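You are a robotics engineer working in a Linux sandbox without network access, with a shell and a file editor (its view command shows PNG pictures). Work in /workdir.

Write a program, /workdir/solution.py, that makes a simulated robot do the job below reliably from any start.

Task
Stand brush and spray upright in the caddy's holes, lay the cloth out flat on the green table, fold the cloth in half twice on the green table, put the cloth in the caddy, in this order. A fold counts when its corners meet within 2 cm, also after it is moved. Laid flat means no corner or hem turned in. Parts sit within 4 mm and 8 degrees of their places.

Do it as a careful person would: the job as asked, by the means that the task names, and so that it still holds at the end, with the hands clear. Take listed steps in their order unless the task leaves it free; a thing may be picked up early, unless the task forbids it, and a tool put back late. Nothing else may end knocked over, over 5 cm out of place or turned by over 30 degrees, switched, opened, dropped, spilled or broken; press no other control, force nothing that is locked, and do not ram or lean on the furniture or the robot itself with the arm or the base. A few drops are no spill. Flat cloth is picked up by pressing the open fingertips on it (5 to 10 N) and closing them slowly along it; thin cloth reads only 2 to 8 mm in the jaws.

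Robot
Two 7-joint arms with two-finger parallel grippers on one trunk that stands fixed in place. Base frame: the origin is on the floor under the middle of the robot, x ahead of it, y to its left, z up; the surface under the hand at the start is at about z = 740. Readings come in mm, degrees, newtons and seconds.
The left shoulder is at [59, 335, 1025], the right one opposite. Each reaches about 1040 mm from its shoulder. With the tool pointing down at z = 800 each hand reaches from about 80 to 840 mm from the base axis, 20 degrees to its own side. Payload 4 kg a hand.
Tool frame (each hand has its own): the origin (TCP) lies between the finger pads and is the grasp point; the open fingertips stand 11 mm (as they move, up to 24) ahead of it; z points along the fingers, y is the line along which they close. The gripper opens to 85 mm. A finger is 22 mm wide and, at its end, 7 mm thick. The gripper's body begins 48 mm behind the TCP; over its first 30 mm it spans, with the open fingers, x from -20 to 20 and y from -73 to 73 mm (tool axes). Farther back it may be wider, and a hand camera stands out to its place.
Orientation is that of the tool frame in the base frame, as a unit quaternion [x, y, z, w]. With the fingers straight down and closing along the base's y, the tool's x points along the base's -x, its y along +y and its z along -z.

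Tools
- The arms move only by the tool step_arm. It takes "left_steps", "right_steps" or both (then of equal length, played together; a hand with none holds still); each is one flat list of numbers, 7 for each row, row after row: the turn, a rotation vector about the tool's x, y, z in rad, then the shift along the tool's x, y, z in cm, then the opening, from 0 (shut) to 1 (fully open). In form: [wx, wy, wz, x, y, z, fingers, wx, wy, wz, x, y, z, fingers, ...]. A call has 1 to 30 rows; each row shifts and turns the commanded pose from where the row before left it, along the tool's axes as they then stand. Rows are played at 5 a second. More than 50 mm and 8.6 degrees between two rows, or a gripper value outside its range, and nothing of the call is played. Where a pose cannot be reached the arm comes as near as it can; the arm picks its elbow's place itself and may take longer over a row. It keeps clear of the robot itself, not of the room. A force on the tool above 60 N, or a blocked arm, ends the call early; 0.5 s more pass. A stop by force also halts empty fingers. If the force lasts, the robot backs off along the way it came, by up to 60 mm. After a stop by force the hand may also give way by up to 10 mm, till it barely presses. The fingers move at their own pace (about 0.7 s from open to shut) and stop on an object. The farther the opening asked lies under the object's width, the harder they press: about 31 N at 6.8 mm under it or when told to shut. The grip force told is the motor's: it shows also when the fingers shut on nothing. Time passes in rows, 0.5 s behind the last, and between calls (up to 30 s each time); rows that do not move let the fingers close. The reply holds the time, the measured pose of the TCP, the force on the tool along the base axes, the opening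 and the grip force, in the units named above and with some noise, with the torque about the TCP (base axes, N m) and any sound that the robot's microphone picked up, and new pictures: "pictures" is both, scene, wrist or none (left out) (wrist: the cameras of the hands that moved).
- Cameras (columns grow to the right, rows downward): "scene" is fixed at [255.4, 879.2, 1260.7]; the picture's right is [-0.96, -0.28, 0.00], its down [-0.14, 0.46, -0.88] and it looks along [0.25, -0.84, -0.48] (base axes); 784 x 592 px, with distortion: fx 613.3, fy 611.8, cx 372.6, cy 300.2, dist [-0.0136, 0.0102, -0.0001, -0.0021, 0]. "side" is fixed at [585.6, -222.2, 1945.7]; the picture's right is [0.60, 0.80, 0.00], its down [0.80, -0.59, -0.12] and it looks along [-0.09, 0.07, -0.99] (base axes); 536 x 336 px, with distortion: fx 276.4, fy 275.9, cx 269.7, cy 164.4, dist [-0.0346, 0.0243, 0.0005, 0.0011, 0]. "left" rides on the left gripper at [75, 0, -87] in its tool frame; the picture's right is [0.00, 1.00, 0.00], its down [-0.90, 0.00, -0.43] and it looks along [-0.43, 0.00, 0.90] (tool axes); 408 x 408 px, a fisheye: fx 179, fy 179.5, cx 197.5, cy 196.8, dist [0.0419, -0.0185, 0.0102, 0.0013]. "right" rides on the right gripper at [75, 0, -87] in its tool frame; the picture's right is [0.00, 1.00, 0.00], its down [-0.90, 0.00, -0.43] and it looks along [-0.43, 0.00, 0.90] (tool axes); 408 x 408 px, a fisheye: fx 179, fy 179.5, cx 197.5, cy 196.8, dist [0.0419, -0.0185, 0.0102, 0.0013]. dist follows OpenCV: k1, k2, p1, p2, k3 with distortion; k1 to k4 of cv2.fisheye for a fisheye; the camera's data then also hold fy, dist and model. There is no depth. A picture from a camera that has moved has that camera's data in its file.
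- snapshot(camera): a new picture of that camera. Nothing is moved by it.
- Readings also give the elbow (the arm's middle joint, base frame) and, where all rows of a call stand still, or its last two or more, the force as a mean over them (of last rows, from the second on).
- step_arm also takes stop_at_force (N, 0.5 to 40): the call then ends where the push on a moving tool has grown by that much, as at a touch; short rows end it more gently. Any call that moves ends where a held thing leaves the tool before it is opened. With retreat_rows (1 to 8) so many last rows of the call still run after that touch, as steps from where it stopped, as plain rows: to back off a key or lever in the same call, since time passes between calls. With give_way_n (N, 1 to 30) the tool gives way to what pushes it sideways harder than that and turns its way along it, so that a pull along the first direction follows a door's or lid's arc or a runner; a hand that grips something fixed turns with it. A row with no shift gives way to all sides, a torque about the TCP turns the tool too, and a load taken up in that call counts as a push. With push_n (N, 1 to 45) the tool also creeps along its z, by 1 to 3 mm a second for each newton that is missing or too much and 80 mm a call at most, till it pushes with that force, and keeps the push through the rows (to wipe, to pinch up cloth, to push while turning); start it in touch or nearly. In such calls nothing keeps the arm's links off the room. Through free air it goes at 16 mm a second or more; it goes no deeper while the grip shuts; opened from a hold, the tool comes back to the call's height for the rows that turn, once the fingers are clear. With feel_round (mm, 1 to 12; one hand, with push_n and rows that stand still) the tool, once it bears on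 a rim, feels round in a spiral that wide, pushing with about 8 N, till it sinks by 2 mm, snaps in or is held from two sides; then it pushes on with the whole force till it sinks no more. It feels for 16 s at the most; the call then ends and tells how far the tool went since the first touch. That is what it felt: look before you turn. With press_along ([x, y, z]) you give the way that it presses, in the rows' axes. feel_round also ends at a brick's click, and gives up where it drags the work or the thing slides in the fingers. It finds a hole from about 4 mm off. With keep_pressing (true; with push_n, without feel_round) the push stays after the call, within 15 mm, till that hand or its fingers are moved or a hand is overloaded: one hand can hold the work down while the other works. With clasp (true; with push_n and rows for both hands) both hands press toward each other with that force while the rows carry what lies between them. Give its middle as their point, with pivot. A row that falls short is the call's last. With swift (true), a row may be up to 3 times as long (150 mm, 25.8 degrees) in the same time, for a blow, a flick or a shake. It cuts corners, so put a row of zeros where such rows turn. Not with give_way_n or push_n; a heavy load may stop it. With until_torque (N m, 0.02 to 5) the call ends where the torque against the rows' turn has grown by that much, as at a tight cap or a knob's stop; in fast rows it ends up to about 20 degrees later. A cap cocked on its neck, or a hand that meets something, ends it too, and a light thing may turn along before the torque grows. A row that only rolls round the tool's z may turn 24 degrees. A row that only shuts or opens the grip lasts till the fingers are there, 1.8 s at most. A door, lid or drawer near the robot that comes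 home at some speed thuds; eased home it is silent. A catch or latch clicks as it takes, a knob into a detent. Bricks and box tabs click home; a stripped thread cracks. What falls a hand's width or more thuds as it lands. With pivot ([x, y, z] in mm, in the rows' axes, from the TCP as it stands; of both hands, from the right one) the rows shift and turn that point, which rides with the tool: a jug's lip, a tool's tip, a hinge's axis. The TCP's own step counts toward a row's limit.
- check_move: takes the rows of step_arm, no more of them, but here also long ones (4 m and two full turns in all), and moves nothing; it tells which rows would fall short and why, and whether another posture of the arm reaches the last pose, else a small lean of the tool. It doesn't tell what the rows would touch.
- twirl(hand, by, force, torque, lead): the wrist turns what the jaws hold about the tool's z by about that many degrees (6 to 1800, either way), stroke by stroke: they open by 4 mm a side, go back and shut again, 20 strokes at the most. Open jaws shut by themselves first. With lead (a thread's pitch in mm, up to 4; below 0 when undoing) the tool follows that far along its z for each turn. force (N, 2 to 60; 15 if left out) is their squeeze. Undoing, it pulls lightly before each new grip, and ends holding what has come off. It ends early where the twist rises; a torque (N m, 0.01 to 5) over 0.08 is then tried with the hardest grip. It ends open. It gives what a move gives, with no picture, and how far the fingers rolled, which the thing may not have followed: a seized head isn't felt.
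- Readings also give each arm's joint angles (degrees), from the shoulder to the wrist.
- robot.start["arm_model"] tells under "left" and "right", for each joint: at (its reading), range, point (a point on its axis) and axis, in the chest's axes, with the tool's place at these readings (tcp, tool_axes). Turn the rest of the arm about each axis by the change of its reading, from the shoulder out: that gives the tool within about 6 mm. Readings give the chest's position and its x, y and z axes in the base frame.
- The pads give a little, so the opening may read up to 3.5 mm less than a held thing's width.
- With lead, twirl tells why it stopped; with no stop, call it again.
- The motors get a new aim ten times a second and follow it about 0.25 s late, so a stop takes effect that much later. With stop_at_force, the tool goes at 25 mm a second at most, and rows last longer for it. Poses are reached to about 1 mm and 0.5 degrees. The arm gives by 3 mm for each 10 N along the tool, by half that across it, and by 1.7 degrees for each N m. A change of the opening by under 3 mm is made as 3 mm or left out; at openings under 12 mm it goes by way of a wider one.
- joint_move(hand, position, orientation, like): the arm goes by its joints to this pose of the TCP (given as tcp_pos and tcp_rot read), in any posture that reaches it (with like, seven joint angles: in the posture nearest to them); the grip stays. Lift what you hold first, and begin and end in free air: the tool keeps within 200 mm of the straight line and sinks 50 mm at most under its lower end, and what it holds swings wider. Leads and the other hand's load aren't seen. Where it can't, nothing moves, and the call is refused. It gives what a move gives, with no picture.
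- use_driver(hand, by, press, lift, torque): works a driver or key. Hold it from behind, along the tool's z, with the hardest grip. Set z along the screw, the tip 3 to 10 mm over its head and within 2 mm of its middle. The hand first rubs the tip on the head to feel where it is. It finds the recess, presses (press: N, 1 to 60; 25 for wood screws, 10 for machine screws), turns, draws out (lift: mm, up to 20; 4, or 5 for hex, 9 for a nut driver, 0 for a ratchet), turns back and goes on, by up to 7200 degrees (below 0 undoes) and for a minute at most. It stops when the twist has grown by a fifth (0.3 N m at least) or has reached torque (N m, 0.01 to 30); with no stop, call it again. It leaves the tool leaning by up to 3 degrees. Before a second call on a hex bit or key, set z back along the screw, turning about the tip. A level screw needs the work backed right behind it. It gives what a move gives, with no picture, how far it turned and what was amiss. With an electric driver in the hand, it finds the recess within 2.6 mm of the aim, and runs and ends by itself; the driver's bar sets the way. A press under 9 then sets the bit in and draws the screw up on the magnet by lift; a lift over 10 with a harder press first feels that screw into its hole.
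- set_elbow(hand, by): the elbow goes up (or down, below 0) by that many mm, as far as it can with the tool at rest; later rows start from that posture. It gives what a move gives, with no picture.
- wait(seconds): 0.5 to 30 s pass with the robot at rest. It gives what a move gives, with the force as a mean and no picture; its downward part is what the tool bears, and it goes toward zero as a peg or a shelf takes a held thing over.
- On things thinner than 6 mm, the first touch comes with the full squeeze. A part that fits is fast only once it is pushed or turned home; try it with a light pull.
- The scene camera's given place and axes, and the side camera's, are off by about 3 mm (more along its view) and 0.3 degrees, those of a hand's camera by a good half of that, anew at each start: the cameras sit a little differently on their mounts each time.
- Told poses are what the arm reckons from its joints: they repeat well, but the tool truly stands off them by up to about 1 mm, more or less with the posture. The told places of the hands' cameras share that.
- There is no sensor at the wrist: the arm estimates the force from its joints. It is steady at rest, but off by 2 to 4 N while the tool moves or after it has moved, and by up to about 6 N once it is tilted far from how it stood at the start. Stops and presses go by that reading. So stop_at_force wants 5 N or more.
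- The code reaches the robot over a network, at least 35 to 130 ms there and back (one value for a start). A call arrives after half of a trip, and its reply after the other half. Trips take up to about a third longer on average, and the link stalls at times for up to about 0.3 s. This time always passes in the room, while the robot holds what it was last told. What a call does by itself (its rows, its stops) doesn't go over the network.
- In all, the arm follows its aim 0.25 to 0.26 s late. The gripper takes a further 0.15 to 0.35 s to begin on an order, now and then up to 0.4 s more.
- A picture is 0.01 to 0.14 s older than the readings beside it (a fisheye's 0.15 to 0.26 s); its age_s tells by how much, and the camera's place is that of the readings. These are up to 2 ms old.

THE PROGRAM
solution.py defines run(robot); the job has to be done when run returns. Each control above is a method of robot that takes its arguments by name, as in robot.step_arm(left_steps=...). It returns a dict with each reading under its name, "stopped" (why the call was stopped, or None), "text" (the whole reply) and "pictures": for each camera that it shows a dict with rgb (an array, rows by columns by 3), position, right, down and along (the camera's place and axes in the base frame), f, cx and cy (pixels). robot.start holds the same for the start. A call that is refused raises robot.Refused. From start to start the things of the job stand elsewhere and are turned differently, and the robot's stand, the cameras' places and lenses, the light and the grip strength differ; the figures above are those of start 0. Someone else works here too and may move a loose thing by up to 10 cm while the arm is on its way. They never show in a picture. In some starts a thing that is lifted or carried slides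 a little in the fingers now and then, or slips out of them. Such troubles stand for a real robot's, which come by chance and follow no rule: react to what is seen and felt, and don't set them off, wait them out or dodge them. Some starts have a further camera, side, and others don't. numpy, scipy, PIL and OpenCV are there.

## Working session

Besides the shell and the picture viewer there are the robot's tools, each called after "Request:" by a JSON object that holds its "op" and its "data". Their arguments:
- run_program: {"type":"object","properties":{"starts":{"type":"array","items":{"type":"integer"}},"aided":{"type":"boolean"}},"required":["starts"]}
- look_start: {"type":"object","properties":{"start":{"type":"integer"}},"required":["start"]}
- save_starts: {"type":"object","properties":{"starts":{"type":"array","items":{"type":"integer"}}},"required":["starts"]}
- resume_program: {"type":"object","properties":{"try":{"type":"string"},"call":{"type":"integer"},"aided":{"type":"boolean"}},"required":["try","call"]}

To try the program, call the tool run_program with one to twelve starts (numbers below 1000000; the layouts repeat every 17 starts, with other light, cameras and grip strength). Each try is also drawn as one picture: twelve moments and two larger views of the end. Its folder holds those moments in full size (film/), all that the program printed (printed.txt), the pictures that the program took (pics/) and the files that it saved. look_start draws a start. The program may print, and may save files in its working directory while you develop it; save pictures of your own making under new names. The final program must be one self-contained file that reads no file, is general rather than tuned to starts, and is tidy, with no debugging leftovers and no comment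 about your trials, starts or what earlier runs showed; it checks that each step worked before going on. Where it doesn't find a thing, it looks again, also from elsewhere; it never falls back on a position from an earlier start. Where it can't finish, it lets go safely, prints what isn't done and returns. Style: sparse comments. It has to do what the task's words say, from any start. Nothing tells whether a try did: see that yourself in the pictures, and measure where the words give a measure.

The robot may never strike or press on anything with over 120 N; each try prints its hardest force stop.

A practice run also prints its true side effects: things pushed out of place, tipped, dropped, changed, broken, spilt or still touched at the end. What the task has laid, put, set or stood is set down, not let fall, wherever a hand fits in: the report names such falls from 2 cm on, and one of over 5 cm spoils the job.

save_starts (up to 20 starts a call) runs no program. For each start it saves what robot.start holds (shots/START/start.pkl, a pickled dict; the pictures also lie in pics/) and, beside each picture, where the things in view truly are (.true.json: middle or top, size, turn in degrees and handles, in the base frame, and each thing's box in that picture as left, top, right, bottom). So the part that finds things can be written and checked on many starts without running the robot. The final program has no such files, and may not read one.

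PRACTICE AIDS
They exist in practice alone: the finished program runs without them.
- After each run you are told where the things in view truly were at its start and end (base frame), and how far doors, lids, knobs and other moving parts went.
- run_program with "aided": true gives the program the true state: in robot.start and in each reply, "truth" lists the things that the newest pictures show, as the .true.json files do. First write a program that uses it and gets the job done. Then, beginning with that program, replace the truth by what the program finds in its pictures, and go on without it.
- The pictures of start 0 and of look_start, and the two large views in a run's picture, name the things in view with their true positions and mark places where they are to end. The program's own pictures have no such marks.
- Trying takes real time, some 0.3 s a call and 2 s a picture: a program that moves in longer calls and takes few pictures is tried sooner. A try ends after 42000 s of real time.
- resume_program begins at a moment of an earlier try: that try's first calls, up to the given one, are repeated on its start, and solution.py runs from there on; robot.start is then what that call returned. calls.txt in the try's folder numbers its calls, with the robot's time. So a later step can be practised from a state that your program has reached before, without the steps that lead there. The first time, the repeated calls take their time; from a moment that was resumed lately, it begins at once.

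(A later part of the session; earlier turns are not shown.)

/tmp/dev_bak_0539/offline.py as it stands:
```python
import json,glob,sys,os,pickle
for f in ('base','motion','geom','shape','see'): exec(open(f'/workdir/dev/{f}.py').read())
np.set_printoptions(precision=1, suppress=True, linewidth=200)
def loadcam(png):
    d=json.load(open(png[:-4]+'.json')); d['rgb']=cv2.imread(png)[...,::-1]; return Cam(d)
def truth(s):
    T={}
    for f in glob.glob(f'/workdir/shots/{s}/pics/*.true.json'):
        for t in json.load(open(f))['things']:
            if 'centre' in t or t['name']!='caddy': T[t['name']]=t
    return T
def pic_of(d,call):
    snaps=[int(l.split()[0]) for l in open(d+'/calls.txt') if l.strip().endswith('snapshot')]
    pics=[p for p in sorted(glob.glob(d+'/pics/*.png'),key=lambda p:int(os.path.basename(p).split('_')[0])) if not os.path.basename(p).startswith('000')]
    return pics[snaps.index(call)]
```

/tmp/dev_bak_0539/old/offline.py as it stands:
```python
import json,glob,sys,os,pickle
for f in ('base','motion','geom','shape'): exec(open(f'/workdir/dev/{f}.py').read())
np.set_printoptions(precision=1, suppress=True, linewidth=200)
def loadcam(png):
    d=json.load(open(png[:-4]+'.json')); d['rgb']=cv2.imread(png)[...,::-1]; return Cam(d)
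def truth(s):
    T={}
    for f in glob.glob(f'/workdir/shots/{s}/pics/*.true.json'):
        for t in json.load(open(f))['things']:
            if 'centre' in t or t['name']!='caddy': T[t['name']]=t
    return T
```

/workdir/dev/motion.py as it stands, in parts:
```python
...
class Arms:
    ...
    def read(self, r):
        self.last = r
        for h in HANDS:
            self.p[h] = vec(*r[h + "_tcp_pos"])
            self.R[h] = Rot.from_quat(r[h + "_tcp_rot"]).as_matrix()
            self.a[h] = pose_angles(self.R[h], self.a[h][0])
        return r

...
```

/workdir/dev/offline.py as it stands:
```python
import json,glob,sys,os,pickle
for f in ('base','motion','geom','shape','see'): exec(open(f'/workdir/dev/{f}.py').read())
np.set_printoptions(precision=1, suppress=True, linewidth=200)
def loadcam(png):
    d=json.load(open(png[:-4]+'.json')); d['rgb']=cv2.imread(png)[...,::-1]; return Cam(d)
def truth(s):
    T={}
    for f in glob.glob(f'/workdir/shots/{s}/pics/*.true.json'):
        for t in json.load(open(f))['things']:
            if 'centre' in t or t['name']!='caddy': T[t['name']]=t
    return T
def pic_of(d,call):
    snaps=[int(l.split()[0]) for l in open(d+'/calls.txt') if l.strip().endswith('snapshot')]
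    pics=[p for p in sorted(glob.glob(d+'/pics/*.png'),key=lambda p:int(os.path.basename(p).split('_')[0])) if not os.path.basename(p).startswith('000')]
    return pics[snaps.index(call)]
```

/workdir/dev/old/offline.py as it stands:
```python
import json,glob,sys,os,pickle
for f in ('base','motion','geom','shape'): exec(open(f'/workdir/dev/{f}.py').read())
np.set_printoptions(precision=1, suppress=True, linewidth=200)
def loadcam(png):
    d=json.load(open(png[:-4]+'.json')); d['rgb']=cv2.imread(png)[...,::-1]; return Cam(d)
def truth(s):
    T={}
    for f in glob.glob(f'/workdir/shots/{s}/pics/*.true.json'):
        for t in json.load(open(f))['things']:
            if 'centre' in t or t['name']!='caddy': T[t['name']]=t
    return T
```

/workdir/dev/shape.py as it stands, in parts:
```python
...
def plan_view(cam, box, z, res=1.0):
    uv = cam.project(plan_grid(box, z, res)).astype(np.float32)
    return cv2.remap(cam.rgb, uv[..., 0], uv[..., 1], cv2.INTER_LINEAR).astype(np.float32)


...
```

View /tmp/a.png

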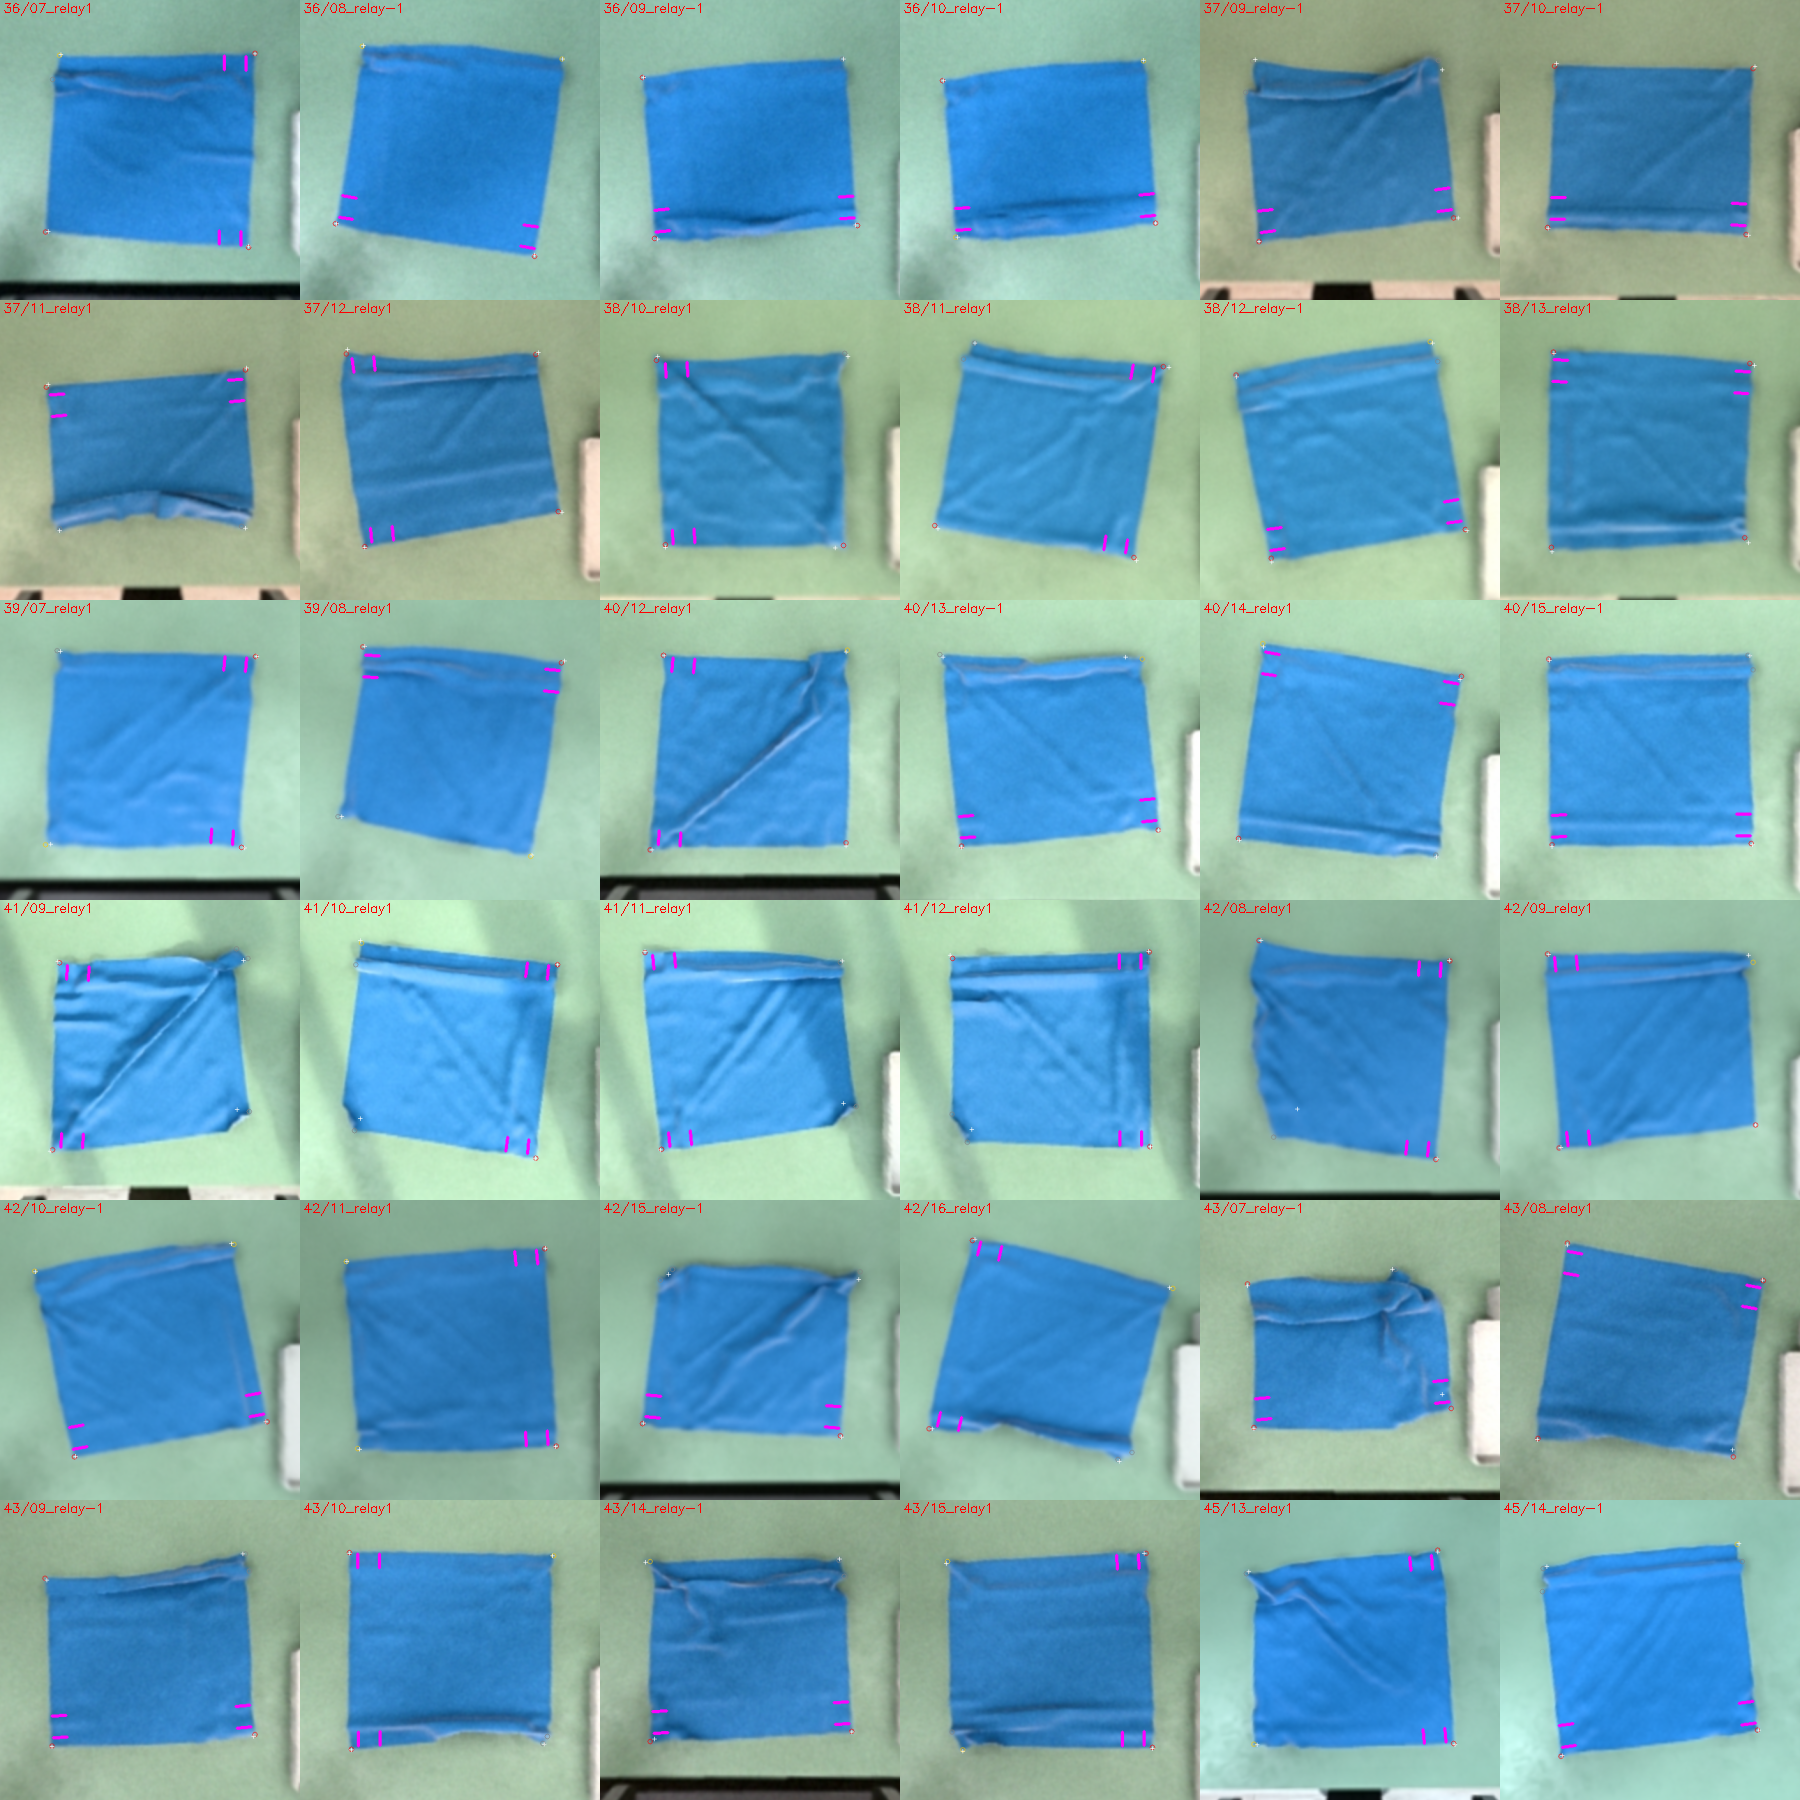

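```bash
cd /workdir; grep -h "stage?" runs/028_start*/log.txt | awk '{print $3, $NF}' | sort -n | tail -70 | tr '\n' ';'; echo; ls runs/028_start44/pics | head -40; cat runs/028_start44/log.txt | cut -c1-200 | head -30
```

```text
0.689 0.69;0.690 0.69;0.697 0.71;0.698 0.69;0.747 0.75;0.775 0.81;0.781 0.79;0.786 0.80;0.790 0.82;0.791 0.78;0.807 0.80;0.809 0.82;0.817 0.82;0.817 0.82;0.823 0.83;0.829 0.83;0.833 0.84;0.833 0.84;0.834 0.81;0.836 0.85;0.836 0.85;0.839 0.85;0.841 0.82;0.841 0.85;0.842 0.84;0.845 0.87;0.845 0.87;0.851 0.86;0.853 0.86;0.854 0.84;0.855 0.87;0.856 0.85;0.862 0.87;0.863 0.86;0.870 0.88;0.885 0.90;0.888 0.88;0.889 0.89;0.890 0.88;0.891 0.88;0.893 0.89;0.903 0.90;0.904 0.91;0.908 0.90;0.912 0.90;0.913 0.92;0.915 0.91;0.916 0.93;0.916 0.93;0.917 0.93;0.919 0.91;0.921 0.94;0.926 0.92;0.926 0.92;0.928 0.90;0.934 0.93;0.937 0.94;0.938 0.93;0.939 0.95;0.941 0.93;0.943 0.94;0.944 0.94;0.947 0.94;0.948 0.94;0.949 0.94;0.950 0.94;0.953 0.94;0.966 0.97;0.973 0.96;0.980 0.96;
000_left.json
000_left.png
000_right.json
000_right.png
000_scene.json
000_scene.png
000_side.json
000_side.png
005_right.json
005_right.png
006_left.json
006_left.png
007_scene.json
007_scene.png
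009_right.json
009_right.png
010_left.json
010_left.png
011_scene.json
011_scene.png
013_right.json
013_right.png
014_left.json
014_left.png
015_scene.json
015_scene.png
017_right.json
017_right.png
018_left.json
018_left.png
019_scene.json
019_scene.png
021_right.json
021_right.png
022_left.json
022_left.png
023_scene.json
023_scene.png
025_right.json
025_right.png
  #1 t=0.9 {'hand': 'left', 'by': 200} | l [422.1, 183.0, 1080.3] F[0.1, 0.0, 0.0] w85.3 g0.0 j[2, 13, -26, 87, 6, 81, 152] left hand out of reach, approached as far as the arm can: row 1
  #2 t=5.2  | l [463.5, 152.2, 1103.5] F[0.6, 0.6, 0.3] w85.3 g0.2 j[21, 18, -4, 75, 1, 88, 13] | r [425.0, -400.3, 1096.3] F[-1.0, 0.1, 0.1] w85.3 g0.1 j[-23, 9, -14, 88, 2, 84, -124]
  #3 t=9.6  | l [500.1, 124.5, 1123.6] F[1.3, 0.1, -0.1] w85.3 g0.0 j[36, 24, 19, 62, -8, 95, -109] | r [530.0, -245.2, 1123.3] F[-1.8, 1.0, -0.7] w85.3 g0.1 j[-5, 25, -27, 62, 11, 95, -109]
  #7 t=12.1  | l [590.2, 185.0, 1122.5] F[0.7, -0.6, -0.5] w85.3 g0.1 j[23, 35, 20, 44, -11, 102, -99] | r [620.1, -184.1, 1124.1] F[-1.5, -0.7, 1.0] w85.3 g0.0 j[8, 43, -23, 31, 16, 108, -110]
  #11 t=14.8  | l [409.4, 76.4, 1123.3] F[1.8, -0.2, 0.0] w85.3 g0.1 j[47, 16, 16, 74, -4, 91, -121] | r [440.0, -296.1, 1122.0] F[-1.5, 0.0, -0.3] w85.3 g0.1 j[-16, 11, -26, 82, 5, 89, -100]
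table (180, 876, -482, 402) caddy [ 351.5 -335.8] 1.50 {1: np.float64(11.0), -1: np.float64(13.5)} true [535.0, -40.0, 740.0] [370.0, -330.0, 757.0]
  #15 t=17.4  | l [500.1, 124.6, 1122.8] F[1.5, -0.4, -1.2] w85.3 g0.0 j[35, 24, 19, 62, -8, 95, -109] | r [530.1, -244.2, 1123.2] F[-1.2, 0.6, -0.1] w85.3 g0.2 j[-5, 26, -28, 62, 12, 95, -109]
  #19 t=19.4  | l [590.0, 185.0, 1123.2] F[2.1, 0.1, 0.0] w85.3 g0.0 j[23, 35, 19, 44, -11, 102, -99] | r [619.2, -185.7, 1123.3] F[-1.2, 0.4, 0.2] w85.3 g0.1 j[8, 43, -24, 32, 17, 108, -110]
  #23 t=22.0  | l [410.1, 74.3, 1123.2] F[2.4, 0.3, 0.1] w85.3 g0.0 j[47, 16, 16, 73, -5, 91, -122] | r [440.0, -294.1, 1123.3] F[-1.5, 0.1, 0.3] w85.3 g0.1 j[-16, 11, -27, 82, 5, 89, -100]
  #27 t=23.9  | l [499.8, 125.3, 1122.7] F[1.2, -1.1, -1.6] w85.3 g0.2 j[35, 24, 19, 62, -8, 95, -109] | r [530.0, -246.1, 1122.7] F[-1.0, 0.2, 1.1] w85.3 g0.1 j[-6, 26, -29, 63, 12, 94, -110]
TROUBLE the brush is not to be seen
end real 98.73 t 23.90 done 0
```

```bash
cd /workdir; cat dev/mock.py; ls shots; cat dev/t6.py | head -60
```

```text
"""Kinematic stand-in for the robot, to catch coding errors and unreachable poses before a real try."""
import pickle, sys, os, math, numpy as np, cv2
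from scipy.spatial.transform import Rotation as Rot
HANDS = ("left", "right")


class Arm:
    def __init__(s, m):
        s.m = {k: np.array(v, float) for k, v in m.items()}
        s.q = s.m["at"].copy()

    def fk(s, q):
        R, t, pts, axs = np.eye(3), np.array([0, 0, 1024.7]), [], []
        for i in range(7):
            p, a = s.m["point"][i], s.m["axis"][i]
            pts.append(R @ p + t); axs.append(R @ a)
            Ri = Rot.from_rotvec(a / np.linalg.norm(a) * math.radians(q[i] - s.m["at"][i])).as_matrix()
            t = t + R @ (p - Ri @ p); R = R @ Ri
        return R @ s.m["tcp"] + t, R @ s.m["tool_axes"].T, np.array(pts), np.array(axs)

    def go(s, p, R):
        for it in range(40):
            P, Q, pts, axs = s.fk(s.q)
            e = np.r_[p - P, 300 * Rot.from_matrix(R @ Q.T).as_rotvec()]
            if np.abs(e).max() < 0.3: break
            J = np.r_[np.cross(axs, P - pts).T, 300 * axs.T]
            lo, hi = s.m["range"].T
            free = np.where(np.minimum(s.q - lo, hi - s.q) < 8, 0.1, 1.0)
            Jw = J * free
            dq = free * (Jw.T @ np.linalg.solve(Jw @ Jw.T + 30 * np.eye(6), e))
            s.q = np.clip(s.q + np.degrees(dq) / max(1, np.abs(np.degrees(dq)).max() / 6), lo, hi)
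        s.pts = np.array([pts[1], pts[3], pts[5], P - 60 * Q[:, 2]])
        return np.linalg.norm(e[:3]), np.degrees(np.linalg.norm(e[3:]) / 300)


def gap(a, b):
    t = np.linspace(0, 1, 15)[:, None]
    A = np.concatenate([a[i] + (a[i + 1] - a[i]) * t for i in range(3)]); B = np.concatenate([b[i] + (b[i + 1] - b[i]) * t for i in range(3)])
    return np.linalg.norm(A[:, None] - B, axis=2).min() - 92


class Mock:
    class Refused(Exception): pass

    def __init__(s, k, Cam, script):
        s.start = pickle.load(open(f"/workdir/shots/{k}/start.pkl", "rb"))
        s.Cam, s.script, s.t, s.n = Cam, script, 0, 0
        s.arm = {h: Arm(s.start["arm_model"][h]) for h in HANDS}
        s.p = {h: np.array(s.start[h + "_tcp_pos"], float) for h in HANDS}
        s.R = {h: Rot.from_quat(s.start[h + "_tcp_rot"]).as_matrix() for h in HANDS}
        s.w = {h: 85.0 for h in HANDS}
        for h in HANDS: s.arm[h].go(s.p[h], s.R[h])
        s.truth = None

    def reply(s, text=""):
        r = {"time": round(s.t, 1), "stopped": None, "text": text, "pictures": {}, "truth": s.truth}
        for h in HANDS:
            r.update({h + "_tcp_pos": s.p[h].round(1).tolist(), h + "_tcp_rot": Rot.from_matrix(s.R[h]).as_quat().tolist(), h + "_force": [0, 0, 0], h + "_torque": [0, 0, 0],
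                      h + "_width": round(max(s.w[h], s.script.held(s, h)), 1), h + "_grasp_force": 20, h + "_joint angles": s.arm[h].q.tolist()})
        return r

    def step_arm(s, left_steps=None, right_steps=None, **o):
        rows = {h: np.reshape(x, (-1, 7)) for h, x in zip(HANDS, (left_steps, right_steps)) if x is not None}
        n = {len(x) for x in rows.values()}
        assert len(n) == 1 and 1 <= max(n) <= 30
        text = []
        for i in range(max(n)):
            for h, x in rows.items():
                k = 3 if o.get("swift") else 1
                assert np.linalg.norm(x[i, 3:6]) <= 5 * k and np.linalg.norm(x[i, :3]) <= math.radians(8.6 * k) and 0 <= x[i, 6] <= 1, (h, i, x[i])
                s.p[h] = s.p[h] + s.R[h] @ x[i, 3:6] * 10
                s.R[h] = s.R[h] @ Rot.from_rotvec(x[i, :3]).as_matrix()
                s.w[h] = x[i, 6] * 85
                e = s.arm[h].go(s.p[h], s.R[h])
                if e[0] > 2 or e[1] > 1: text.append(f"MOCK {h} row {i} short {e[0]:.0f} mm {e[1]:.0f} deg")
            g = gap(s.arm["left"].pts, s.arm["right"].pts)
            if g < 25: text.append(f"MOCK row {i} arms gap {g:.0f}")
        s.t += max(n) * 0.2 + 0.6
        return s.reply("\n".join(text[:1] + text[1:][-1:]))

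    def wait(s, seconds):
        s.t += seconds
        return s.reply()

    def snapshot(s, camera):
        pic = dict(s.start["pictures"][camera])
        if camera in HANDS:
            R = s.R[camera]
            pic.update(position=s.p[camera] + R @ [75, 0, -87], right=R @ [0, 1, 0], down=R @ [-0.9, 0, -0.43], along=R @ [-0.43, 0, 0.9])
            cam = s.Cam(pic)
            im = np.full((408, 408, 3), (150, 185, 155), np.uint8)
            for poly, colour in s.script.polys(s, cam):
                poly = np.array(poly, float)
                pts = np.concatenate([a + (b - a) * np.linspace(0, 1, 30)[:, None] for a, b in zip(poly, np.roll(poly, -1, 0))])
                cv2.fillPoly(im, [np.round(cam.project(pts) * 16).astype(np.int32)], colour, cv2.LINE_AA, 4)
            pic["rgb"] = im
        r = s.reply(); r["pictures"] = {camera: pic}
        return r
0
1
10
11
12
13
14
15
16
2
3
4
5
6
7
8
9


class Job(Arms, ClothWork):
    def __init__(self, robot):
        super().__init__(robot)
        tb = TABLE or T(robot.start, "green table")["top"]
        self.z = 740.0
        self.near, self.far, self.right, self.left = tb[0] - 345, tb[0] + 345, tb[1] - 440, tb[1] + 440
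        self.box = (self.near - 40, self.far, self.right, self.left + 40)
        self.mid = max(0, tb[1] - 183 + 215)

    def fold1(self, s, variant, tilt):
        pts, _ = s.quad()
        far = sorted(pts, key=lambda p: p[0])
        src = dict(zip(HANDS, sorted(far[2:], key=lambda p: -p[1])))
        dst = dict(zip(HANDS, sorted(far[:2], key=lambda p: -p[1])))
        u = unit(sum(dst[h] - src[h] for h in HANDS))
        grips, ends = {}, {}
        for h in HANDS:
            v = unit(src[other(h)] - src[h])
            if variant == 0:
                a, c, back, body = 23, 23, 45, heading(u + v)
            elif variant == 1:
                a, c, back, body = 27, 14, 42, heading(v)
            else:
                a, c, back, body = 13, 27, 32, heading(u)
            g = src[h] + u * a + v * c
            ends[h] = dst[h] - u * back + v * c
            grips[h] = (g, pick_yaw(h, g, body, then=(ends[h], 0)))
        note(self, "fold1", s, grips.values())
        if not self.pinch(grips):
            log("pinch failed")
        legs = []
        for t, z, k in ((0.1, 45, 0), (0.4, 105, 0.2), (0.6, 105, 0.6), (0.9, 45, 1), (1, 7 + tilt / 6, 1)):
            legs.append({h: tip_to(h, P(grips[h][0] + (ends[h] - grips[h][0]) * t, self.z + z), grips[h][1], lean=-u * tilt * k) for h in HANDS})
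        self.move(*legs, speed=140)
        self.robot.snapshot(camera="scene"); self.robot.snapshot(camera="left")
        note(self, "held")
        self.move({h: to(w=30) for h in HANDS}, {"rows": 1}, {h: to(self.p[h] - self.R[h][:, 2] * 40 + UP * 20) for h in HANDS}, speed=100)
        s = self.survey(sum(dst.values()) / 2 - u * 75)
        note(self, "folded1", s)
        c = np.array(self.robot.cloth["own_corners"])[:, :2]
        log("FOLD1 variant", variant, "tilt", tilt, *[f"{h} {[np.round([(p - dst[h]) @ u, (p - dst[h]) @ unit(dst[other(h)] - dst[h])]).tolist() for p in c if norm(p - dst[h]) < 100]}" for h in HANDS])
        return s

    def fold2(self, s, variant):
        pts, _ = s.quad()
        by = sorted(pts, key=lambda p: -p[1])
        src, dst = (by[0] + by[1]) / 2, (by[2] + by[3]) / 2
        u, h = unit(dst - src), "left"
        yaw = pick_yaw(h, src, heading(perp(u)), then=(dst, 0))
        if variant == 0:
            g, back = src + u * 29, 45
            note(self, "fold2", s, [(g, yaw)])
            self.pinch({h: (g, yaw)})
        elif variant == 1:
            yaw = pick_yaw(h, src, heading(u), then=(dst, 0))
            g, back = src + u * 13, 32
            note(self, "fold2", s, [(g, yaw)])
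            self.pinch({h: (g, yaw)})
```

```bash
cd /workdir; cat > /tmp/wb.py <<'E'
exec(open('/workdir/dev/offline.py').read())
seen=set()
for d in sorted(glob.glob('/workdir/runs/*_start*')):
    k=int(d.split('start')[-1])
    if k in seen: continue
    ps=sorted(glob.glob(d+'/pics/*.png'))
    row=[]
    for name in ('left','right','scene'):
        q=[p for p in ps if name in os.path.basename(p)]
        if not q: continue
        q=q[1] if len(q)>1 and name!='scene' and int(d.split('/')[-1][:3])>=16 else q[0]
        cam=loadcam(q)
        im=plan_view(cam,(300,850,-330,330),740,6).reshape(-1,3)
        s=im.sum(1)+30; r=(im[:,1]-im[:,0])/s; b=(im[:,1]-im[:,2])/s
        ok=(s>150)&(r>0.0)&(b>-0.03)
        m=np.median(im[ok],0); S=m.sum()+30
        row.append("%s %s r%.3f b%.3f n%.2f"%(name[0],m.astype(int),(m[1]-m[0])/S,(m[1]-m[2])/S,ok.mean()))
    seen.add(k); print(k,*row,sep=' | ')
E
python3 /tmp/wb.py
```

```text
0 | l [166 209 185] r0.073 b0.041 n0.87 | r [134 178 161] r0.087 b0.034 n0.76 | s [132 165 142] r0.070 b0.049 n0.91
1 | l [165 196 167] r0.056 b0.052 n0.81 | r [137 172 148] r0.072 b0.049 n0.86 | s [102 126 110] r0.065 b0.043 n0.94
2 | l [150 178 140] r0.056 b0.076 n0.86 | r [156 196 160] r0.074 b0.066 n0.80 | s [144 173 143] r0.059 b0.061 n0.92
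6 | l [164 195 167] r0.056 b0.050 n0.84 | r [133 159 134] r0.057 b0.055 n0.84 | s [124 153 133] r0.066 b0.045 n0.91
10 | l [188 226 192] r0.060 b0.053 n0.89 | r [147 203 186] r0.099 b0.030 n0.74 | s [117 150 129] r0.077 b0.049 n0.90
13 | l [155 198 169] r0.078 b0.053 n0.91 | r [131 159 128] r0.062 b0.069 n0.58 | s [140 169 138] r0.061 b0.065 n0.85
14 | l [147 179 157] r0.062 b0.043 n0.89 | r [145 170 142] r0.051 b0.057 n0.70 | s [126 151 125] r0.058 b0.060 n0.92
16 | l [157 184 148] r0.052 b0.069 n0.88 | r [147 175 143] r0.057 b0.065 n0.82 | s [112 136 112] r0.062 b0.062 n0.80
19 | l [185 214 169] r0.048 b0.075 n0.87 | r [148 178 141] r0.060 b0.074 n0.72 | s [116 143 114] r0.067 b0.072 n0.73
21 | l [163 199 165] r0.065 b0.061 n0.87 | r [125 154 128] r0.066 b0.059 n0.71 | s [130 162 133] r0.070 b0.064 n0.94
4 | l [158 191 161] r0.061 b0.056 n0.82 | r [167 207 178] r0.069 b0.050 n0.88 | s [135 164 139] r0.062 b0.053 n0.80
5 | l [173 213 183] r0.067 b0.050 n0.91 | r [150 182 155] r0.062 b0.052 n0.88 | s [134 171 151] r0.076 b0.041 n0.89
7 | l [174 215 183] r0.068 b0.053 n0.87 | r [157 201 181] r0.077 b0.035 n0.82 | s [123 158 146] r0.077 b0.026 n0.95
8 | l [168 208 175] r0.069 b0.057 n0.88 | r [137 173 148] r0.074 b0.051 n0.82 | s [107 133 110] r0.068 b0.061 n0.94
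11 | l [142 187 166] r0.086 b0.040 n0.91 | r [146 189 165] r0.081 b0.045 n0.91 | s [129 173 150] r0.091 b0.048 n0.94
3 | l [186 223 183] r0.059 b0.064 n0.83 | r [146 179 146] r0.066 b0.066 n0.67 | s [149 179 151] r0.059 b0.055 n0.81
9 | l [140 174 147] r0.069 b0.055 n0.91 | r [152 184 152] r0.062 b0.062 n0.81 | s [118 144 120] r0.063 b0.058 n0.81
12 | l [132 171 151] r0.081 b0.041 n0.93 | r [140 181 155] r0.081 b0.051 n0.87 | s [132 172 151] r0.082 b0.043 n0.94
24 | l [157 194 167] r0.068 b0.049 n0.90 | r [135 172 153] r0.076 b0.039 n0.92 | s [135 166 145] r0.065 b0.044 n0.92
25 | l [131 159 137] r0.061 b0.048 n0.87 | r [114 143 123] r0.071 b0.049 n0.84 | s [147 175 151] r0.056 b0.048 n0.93
26 | l [171 202 167] r0.054 b0.061 n0.83 | r [162 201 170] r0.069 b0.055 n0.88 | s [163 197 166] r0.061 b0.056 n0.90
27 | l [154 191 165] r0.069 b0.048 n0.88 | r [155 190 166] r0.065 b0.044 n0.88 | s [134 162 136] r0.061 b0.056 n0.91
28 | l [125 147 116] r0.053 b0.074 n0.87 | r [150 176 140] r0.052 b0.073 n0.84 | s [137 149 114] r0.028 b0.081 n0.85
29 | l [156 187 154] r0.059 b0.063 n0.86 | r [165 199 163] r0.061 b0.065 n0.85 | s [143 171 142] r0.058 b0.060 n0.90
30 | l [124 149 117] r0.060 b0.076 n0.86 | r [139 175 141] r0.074 b0.070 n0.85 | s [113 136 105] r0.060 b0.081 n0.82
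31 | l [130 162 145] r0.069 b0.036 n0.89 | r [122 155 139] r0.074 b0.036 n0.88 | s [174 215 203] r0.066 b0.019 n0.91
32 | l [167 193 162] r0.047 b0.056 n0.82 | r [152 177 144] r0.050 b0.066 n0.81 | s [121 139 114] r0.045 b0.062 n0.79
33 | l [153 190 166] r0.069 b0.045 n0.93 | r [140 180 157] r0.079 b0.045 n0.89 | s [143 176 151] r0.066 b0.050 n0.91
34 | l [125 157 130] r0.072 b0.061 n0.90 | r [185 231 200] r0.071 b0.048 n0.87 | s [101 129 112] r0.075 b0.046 n0.89
35 | l [175 209 174] r0.058 b0.060 n0.82 | r [174 204 169] r0.052 b0.061 n0.80 | s [147 165 136] r0.038 b0.061 n0.85
36 | l [142 185 167] r0.082 b0.034 n0.91 | r [126 160 146] r0.074 b0.030 n0.89 | s [108 136 120] r0.071 b0.041 n0.91
37 | l [133 147 117] r0.033 b0.070 n0.80 | r [136 166 137] r0.064 b0.062 n0.79 | s [136 169 142] r0.069 b0.057 n0.91
38 | l [143 169 132] r0.055 b0.078 n0.84 | r [162 213 175] r0.088 b0.066 n0.86 | s [117 143 111] r0.065 b0.080 n0.80
39 | l [155 193 170] r0.069 b0.042 n0.93 | r [138 169 145] r0.064 b0.050 n0.87 | s [142 170 144] r0.058 b0.053 n0.94
40 | l [147 180 152] r0.065 b0.055 n0.91 | r [143 178 153] r0.069 b0.050 n0.90 | s [121 148 127] r0.063 b0.049 n0.90
41 | l [153 189 157] r0.068 b0.060 n0.94 | r [191 238 199] r0.071 b0.059 n0.87 | s [164 202 167] r0.067 b0.062 n0.93
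42 | l [133 169 147] r0.075 b0.046 n0.96 | r [135 167 140] r0.068 b0.057 n0.90 | s [116 150 126] r0.081 b0.057 n0.95
43 | l [152 179 151] r0.053 b0.055 n0.83 | r [148 173 144] r0.051 b0.059 n0.81 | s [116 140 115] r0.060 b0.062 n0.78
44 | l [129 162 149] r0.070 b0.028 n0.92 | r [127 182 174] r0.107 b0.016 n0.88 | s [122 162 153] r0.086 b0.019 n0.93
45 | l [151 202 186] r0.090 b0.028 n0.93 | r [141 178 158] r0.073 b0.039 n0.89 | s [110 142 125] r0.079 b0.042 n0.93
51 | l [131 160 136] r0.063 b0.053 n0.86 | r [127 156 129] r0.066 b0.061 n0.82 | s [119 147 125] r0.067 b0.052 n0.91
52 | l [139 169 138] r0.063 b0.065 n0.82 | r [125 158 132] r0.074 b0.058 n0.90 | s [107 126 102] r0.052 b0.066 n0.76
```

```bash
cd /workdir; python3 - <<'E'
import cv2,numpy as np
d='runs/028_start44/pics/'
ims=[cv2.imread(d+f) for f in ('005_right.png','006_left.png')]+[cv2.resize(cv2.imread(d+'007_scene.png'),(540,408))]
cv2.imwrite('/tmp/a.png',np.hstack(ims))
E
```

```text
(no output)
```

View /tmp/a.png

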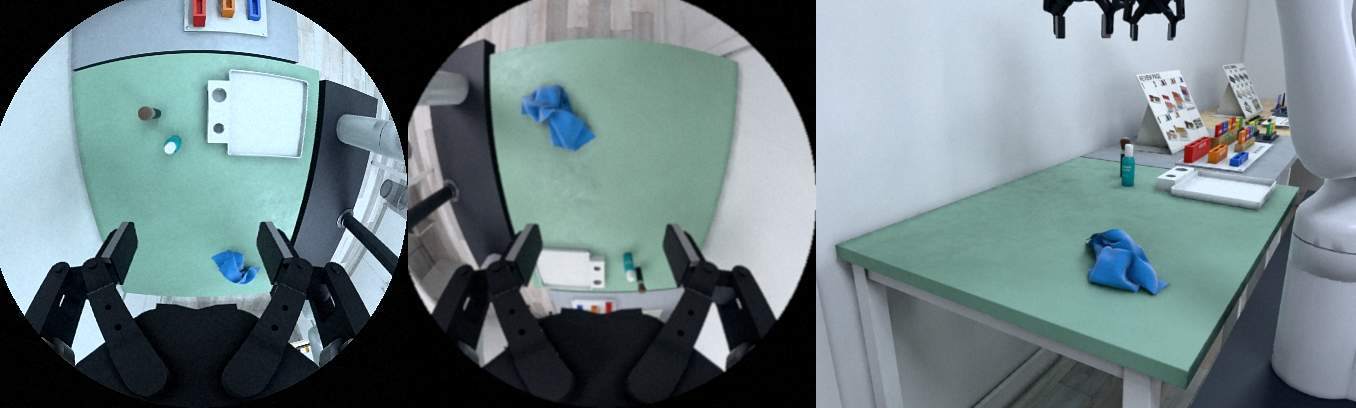

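```bash
cd /workdir; cat > /tmp/wb2.py <<'E'
exec(open('/workdir/dev/offline.py').read())
for k in (36,37,38,45):
    d=f'/workdir/runs/028_start{k}'
    for name in ('left','right'):
        ps=sorted(glob.glob(d+f'/pics/*_{name}.png'),key=lambda p:int(os.path.basename(p).split('_')[0]))
        out=[]
        for p in ps[:24]:
            cam=loadcam(p); f=cam.rgb.reshape(-1,3).astype(float)
            s=f.sum(1)+30; r=(f[:,1]-f[:,0])/s; b=(f[:,1]-f[:,2])/s
            ok=(s>150)&(r+b>0.08)&(r+b<0.19)&(abs(r-b)<0.14)
            m=np.median(f[ok],0); S=m.sum()+30
            out.append("%d/%d/%d"%(1000*(m[1]-m[0])/S,1000*(m[1]-m[2])/S,m[1]))
        print(k,name,*out)
E
python3 /tmp/wb2.py
```

```text
36 left 80/34/184 82/35/189 80/32/193 81/32/196 80/33/188 83/34/183 83/35/187 82/35/189 80/34/197 83/35/201 80/31/188 83/32/205 83/34/173 80/35/179 81/33/191 81/34/192
36 right 74/30/173 74/30/158 75/32/161 81/34/141 79/33/135 78/35/169 78/34/151 78/33/156 79/35/149 78/36/155 79/35/167 78/35/170 75/31/165 69/28/180 66/28/183 71/31/165 74/32/173 76/31/155 76/30/174 77/30/148 77/31/153 76/31/168 73/32/171 68/29/178
37 left 30/67/158 32/70/147 29/68/161 28/66/155 30/66/171 30/67/170 30/67/170 31/68/162 31/70/163 30/68/171 31/69/175 33/68/156 27/65/162 29/66/189 32/70/158 30/67/169 31/70/178 31/67/163
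37 right 61/57/177 63/59/166 66/60/165 65/59/167 64/58/164 68/59/166 66/60/176 65/58/157 66/62/165 66/59/153 67/59/174 64/60/158 64/58/187 57/55/176 56/54/167 61/59/166 63/61/167 63/59/173 57/55/178 60/58/168 62/59/180 63/58/168 63/59/167 63/59/166
38 left 55/74/193 57/78/169 55/74/192 55/75/209 54/72/202 54/74/197 57/75/201 55/72/214 54/74/217 56/75/190 57/75/200 56/74/203 56/76/183 57/76/188 54/72/212 53/73/199 56/75/204
38 right 85/62/205 87/67/214 86/66/199 85/65/178 84/66/199 84/67/195 86/64/186 85/63/196 83/63/182 85/67/184 84/67/190 86/67/177 86/66/186 85/64/191 83/59/213 85/62/187 86/63/189 85/65/200 85/63/200 86/65/212 84/64/193 85/63/188 84/63/202 84/65/202
45 left 87/28/202 87/28/202 90/29/180 89/28/185 87/27/193 89/28/202 88/28/196 91/29/170 86/27/209 86/26/197 87/27/181 89/28/199 88/28/188 88/27/204 89/29/181 88/27/191 89/29/181 90/28/200
45 right 71/36/171 73/39/177 73/39/167 75/42/167 75/41/162 74/39/169 75/40/173 71/37/176 74/39/160 72/38/183 73/38/192 71/37/166 73/38/171 73/38/172 75/40/163 74/40/174 74/40/184 67/35/176 72/39/178 75/40/182 72/39/169 72/37/169 65/34/180 70/37/178
```

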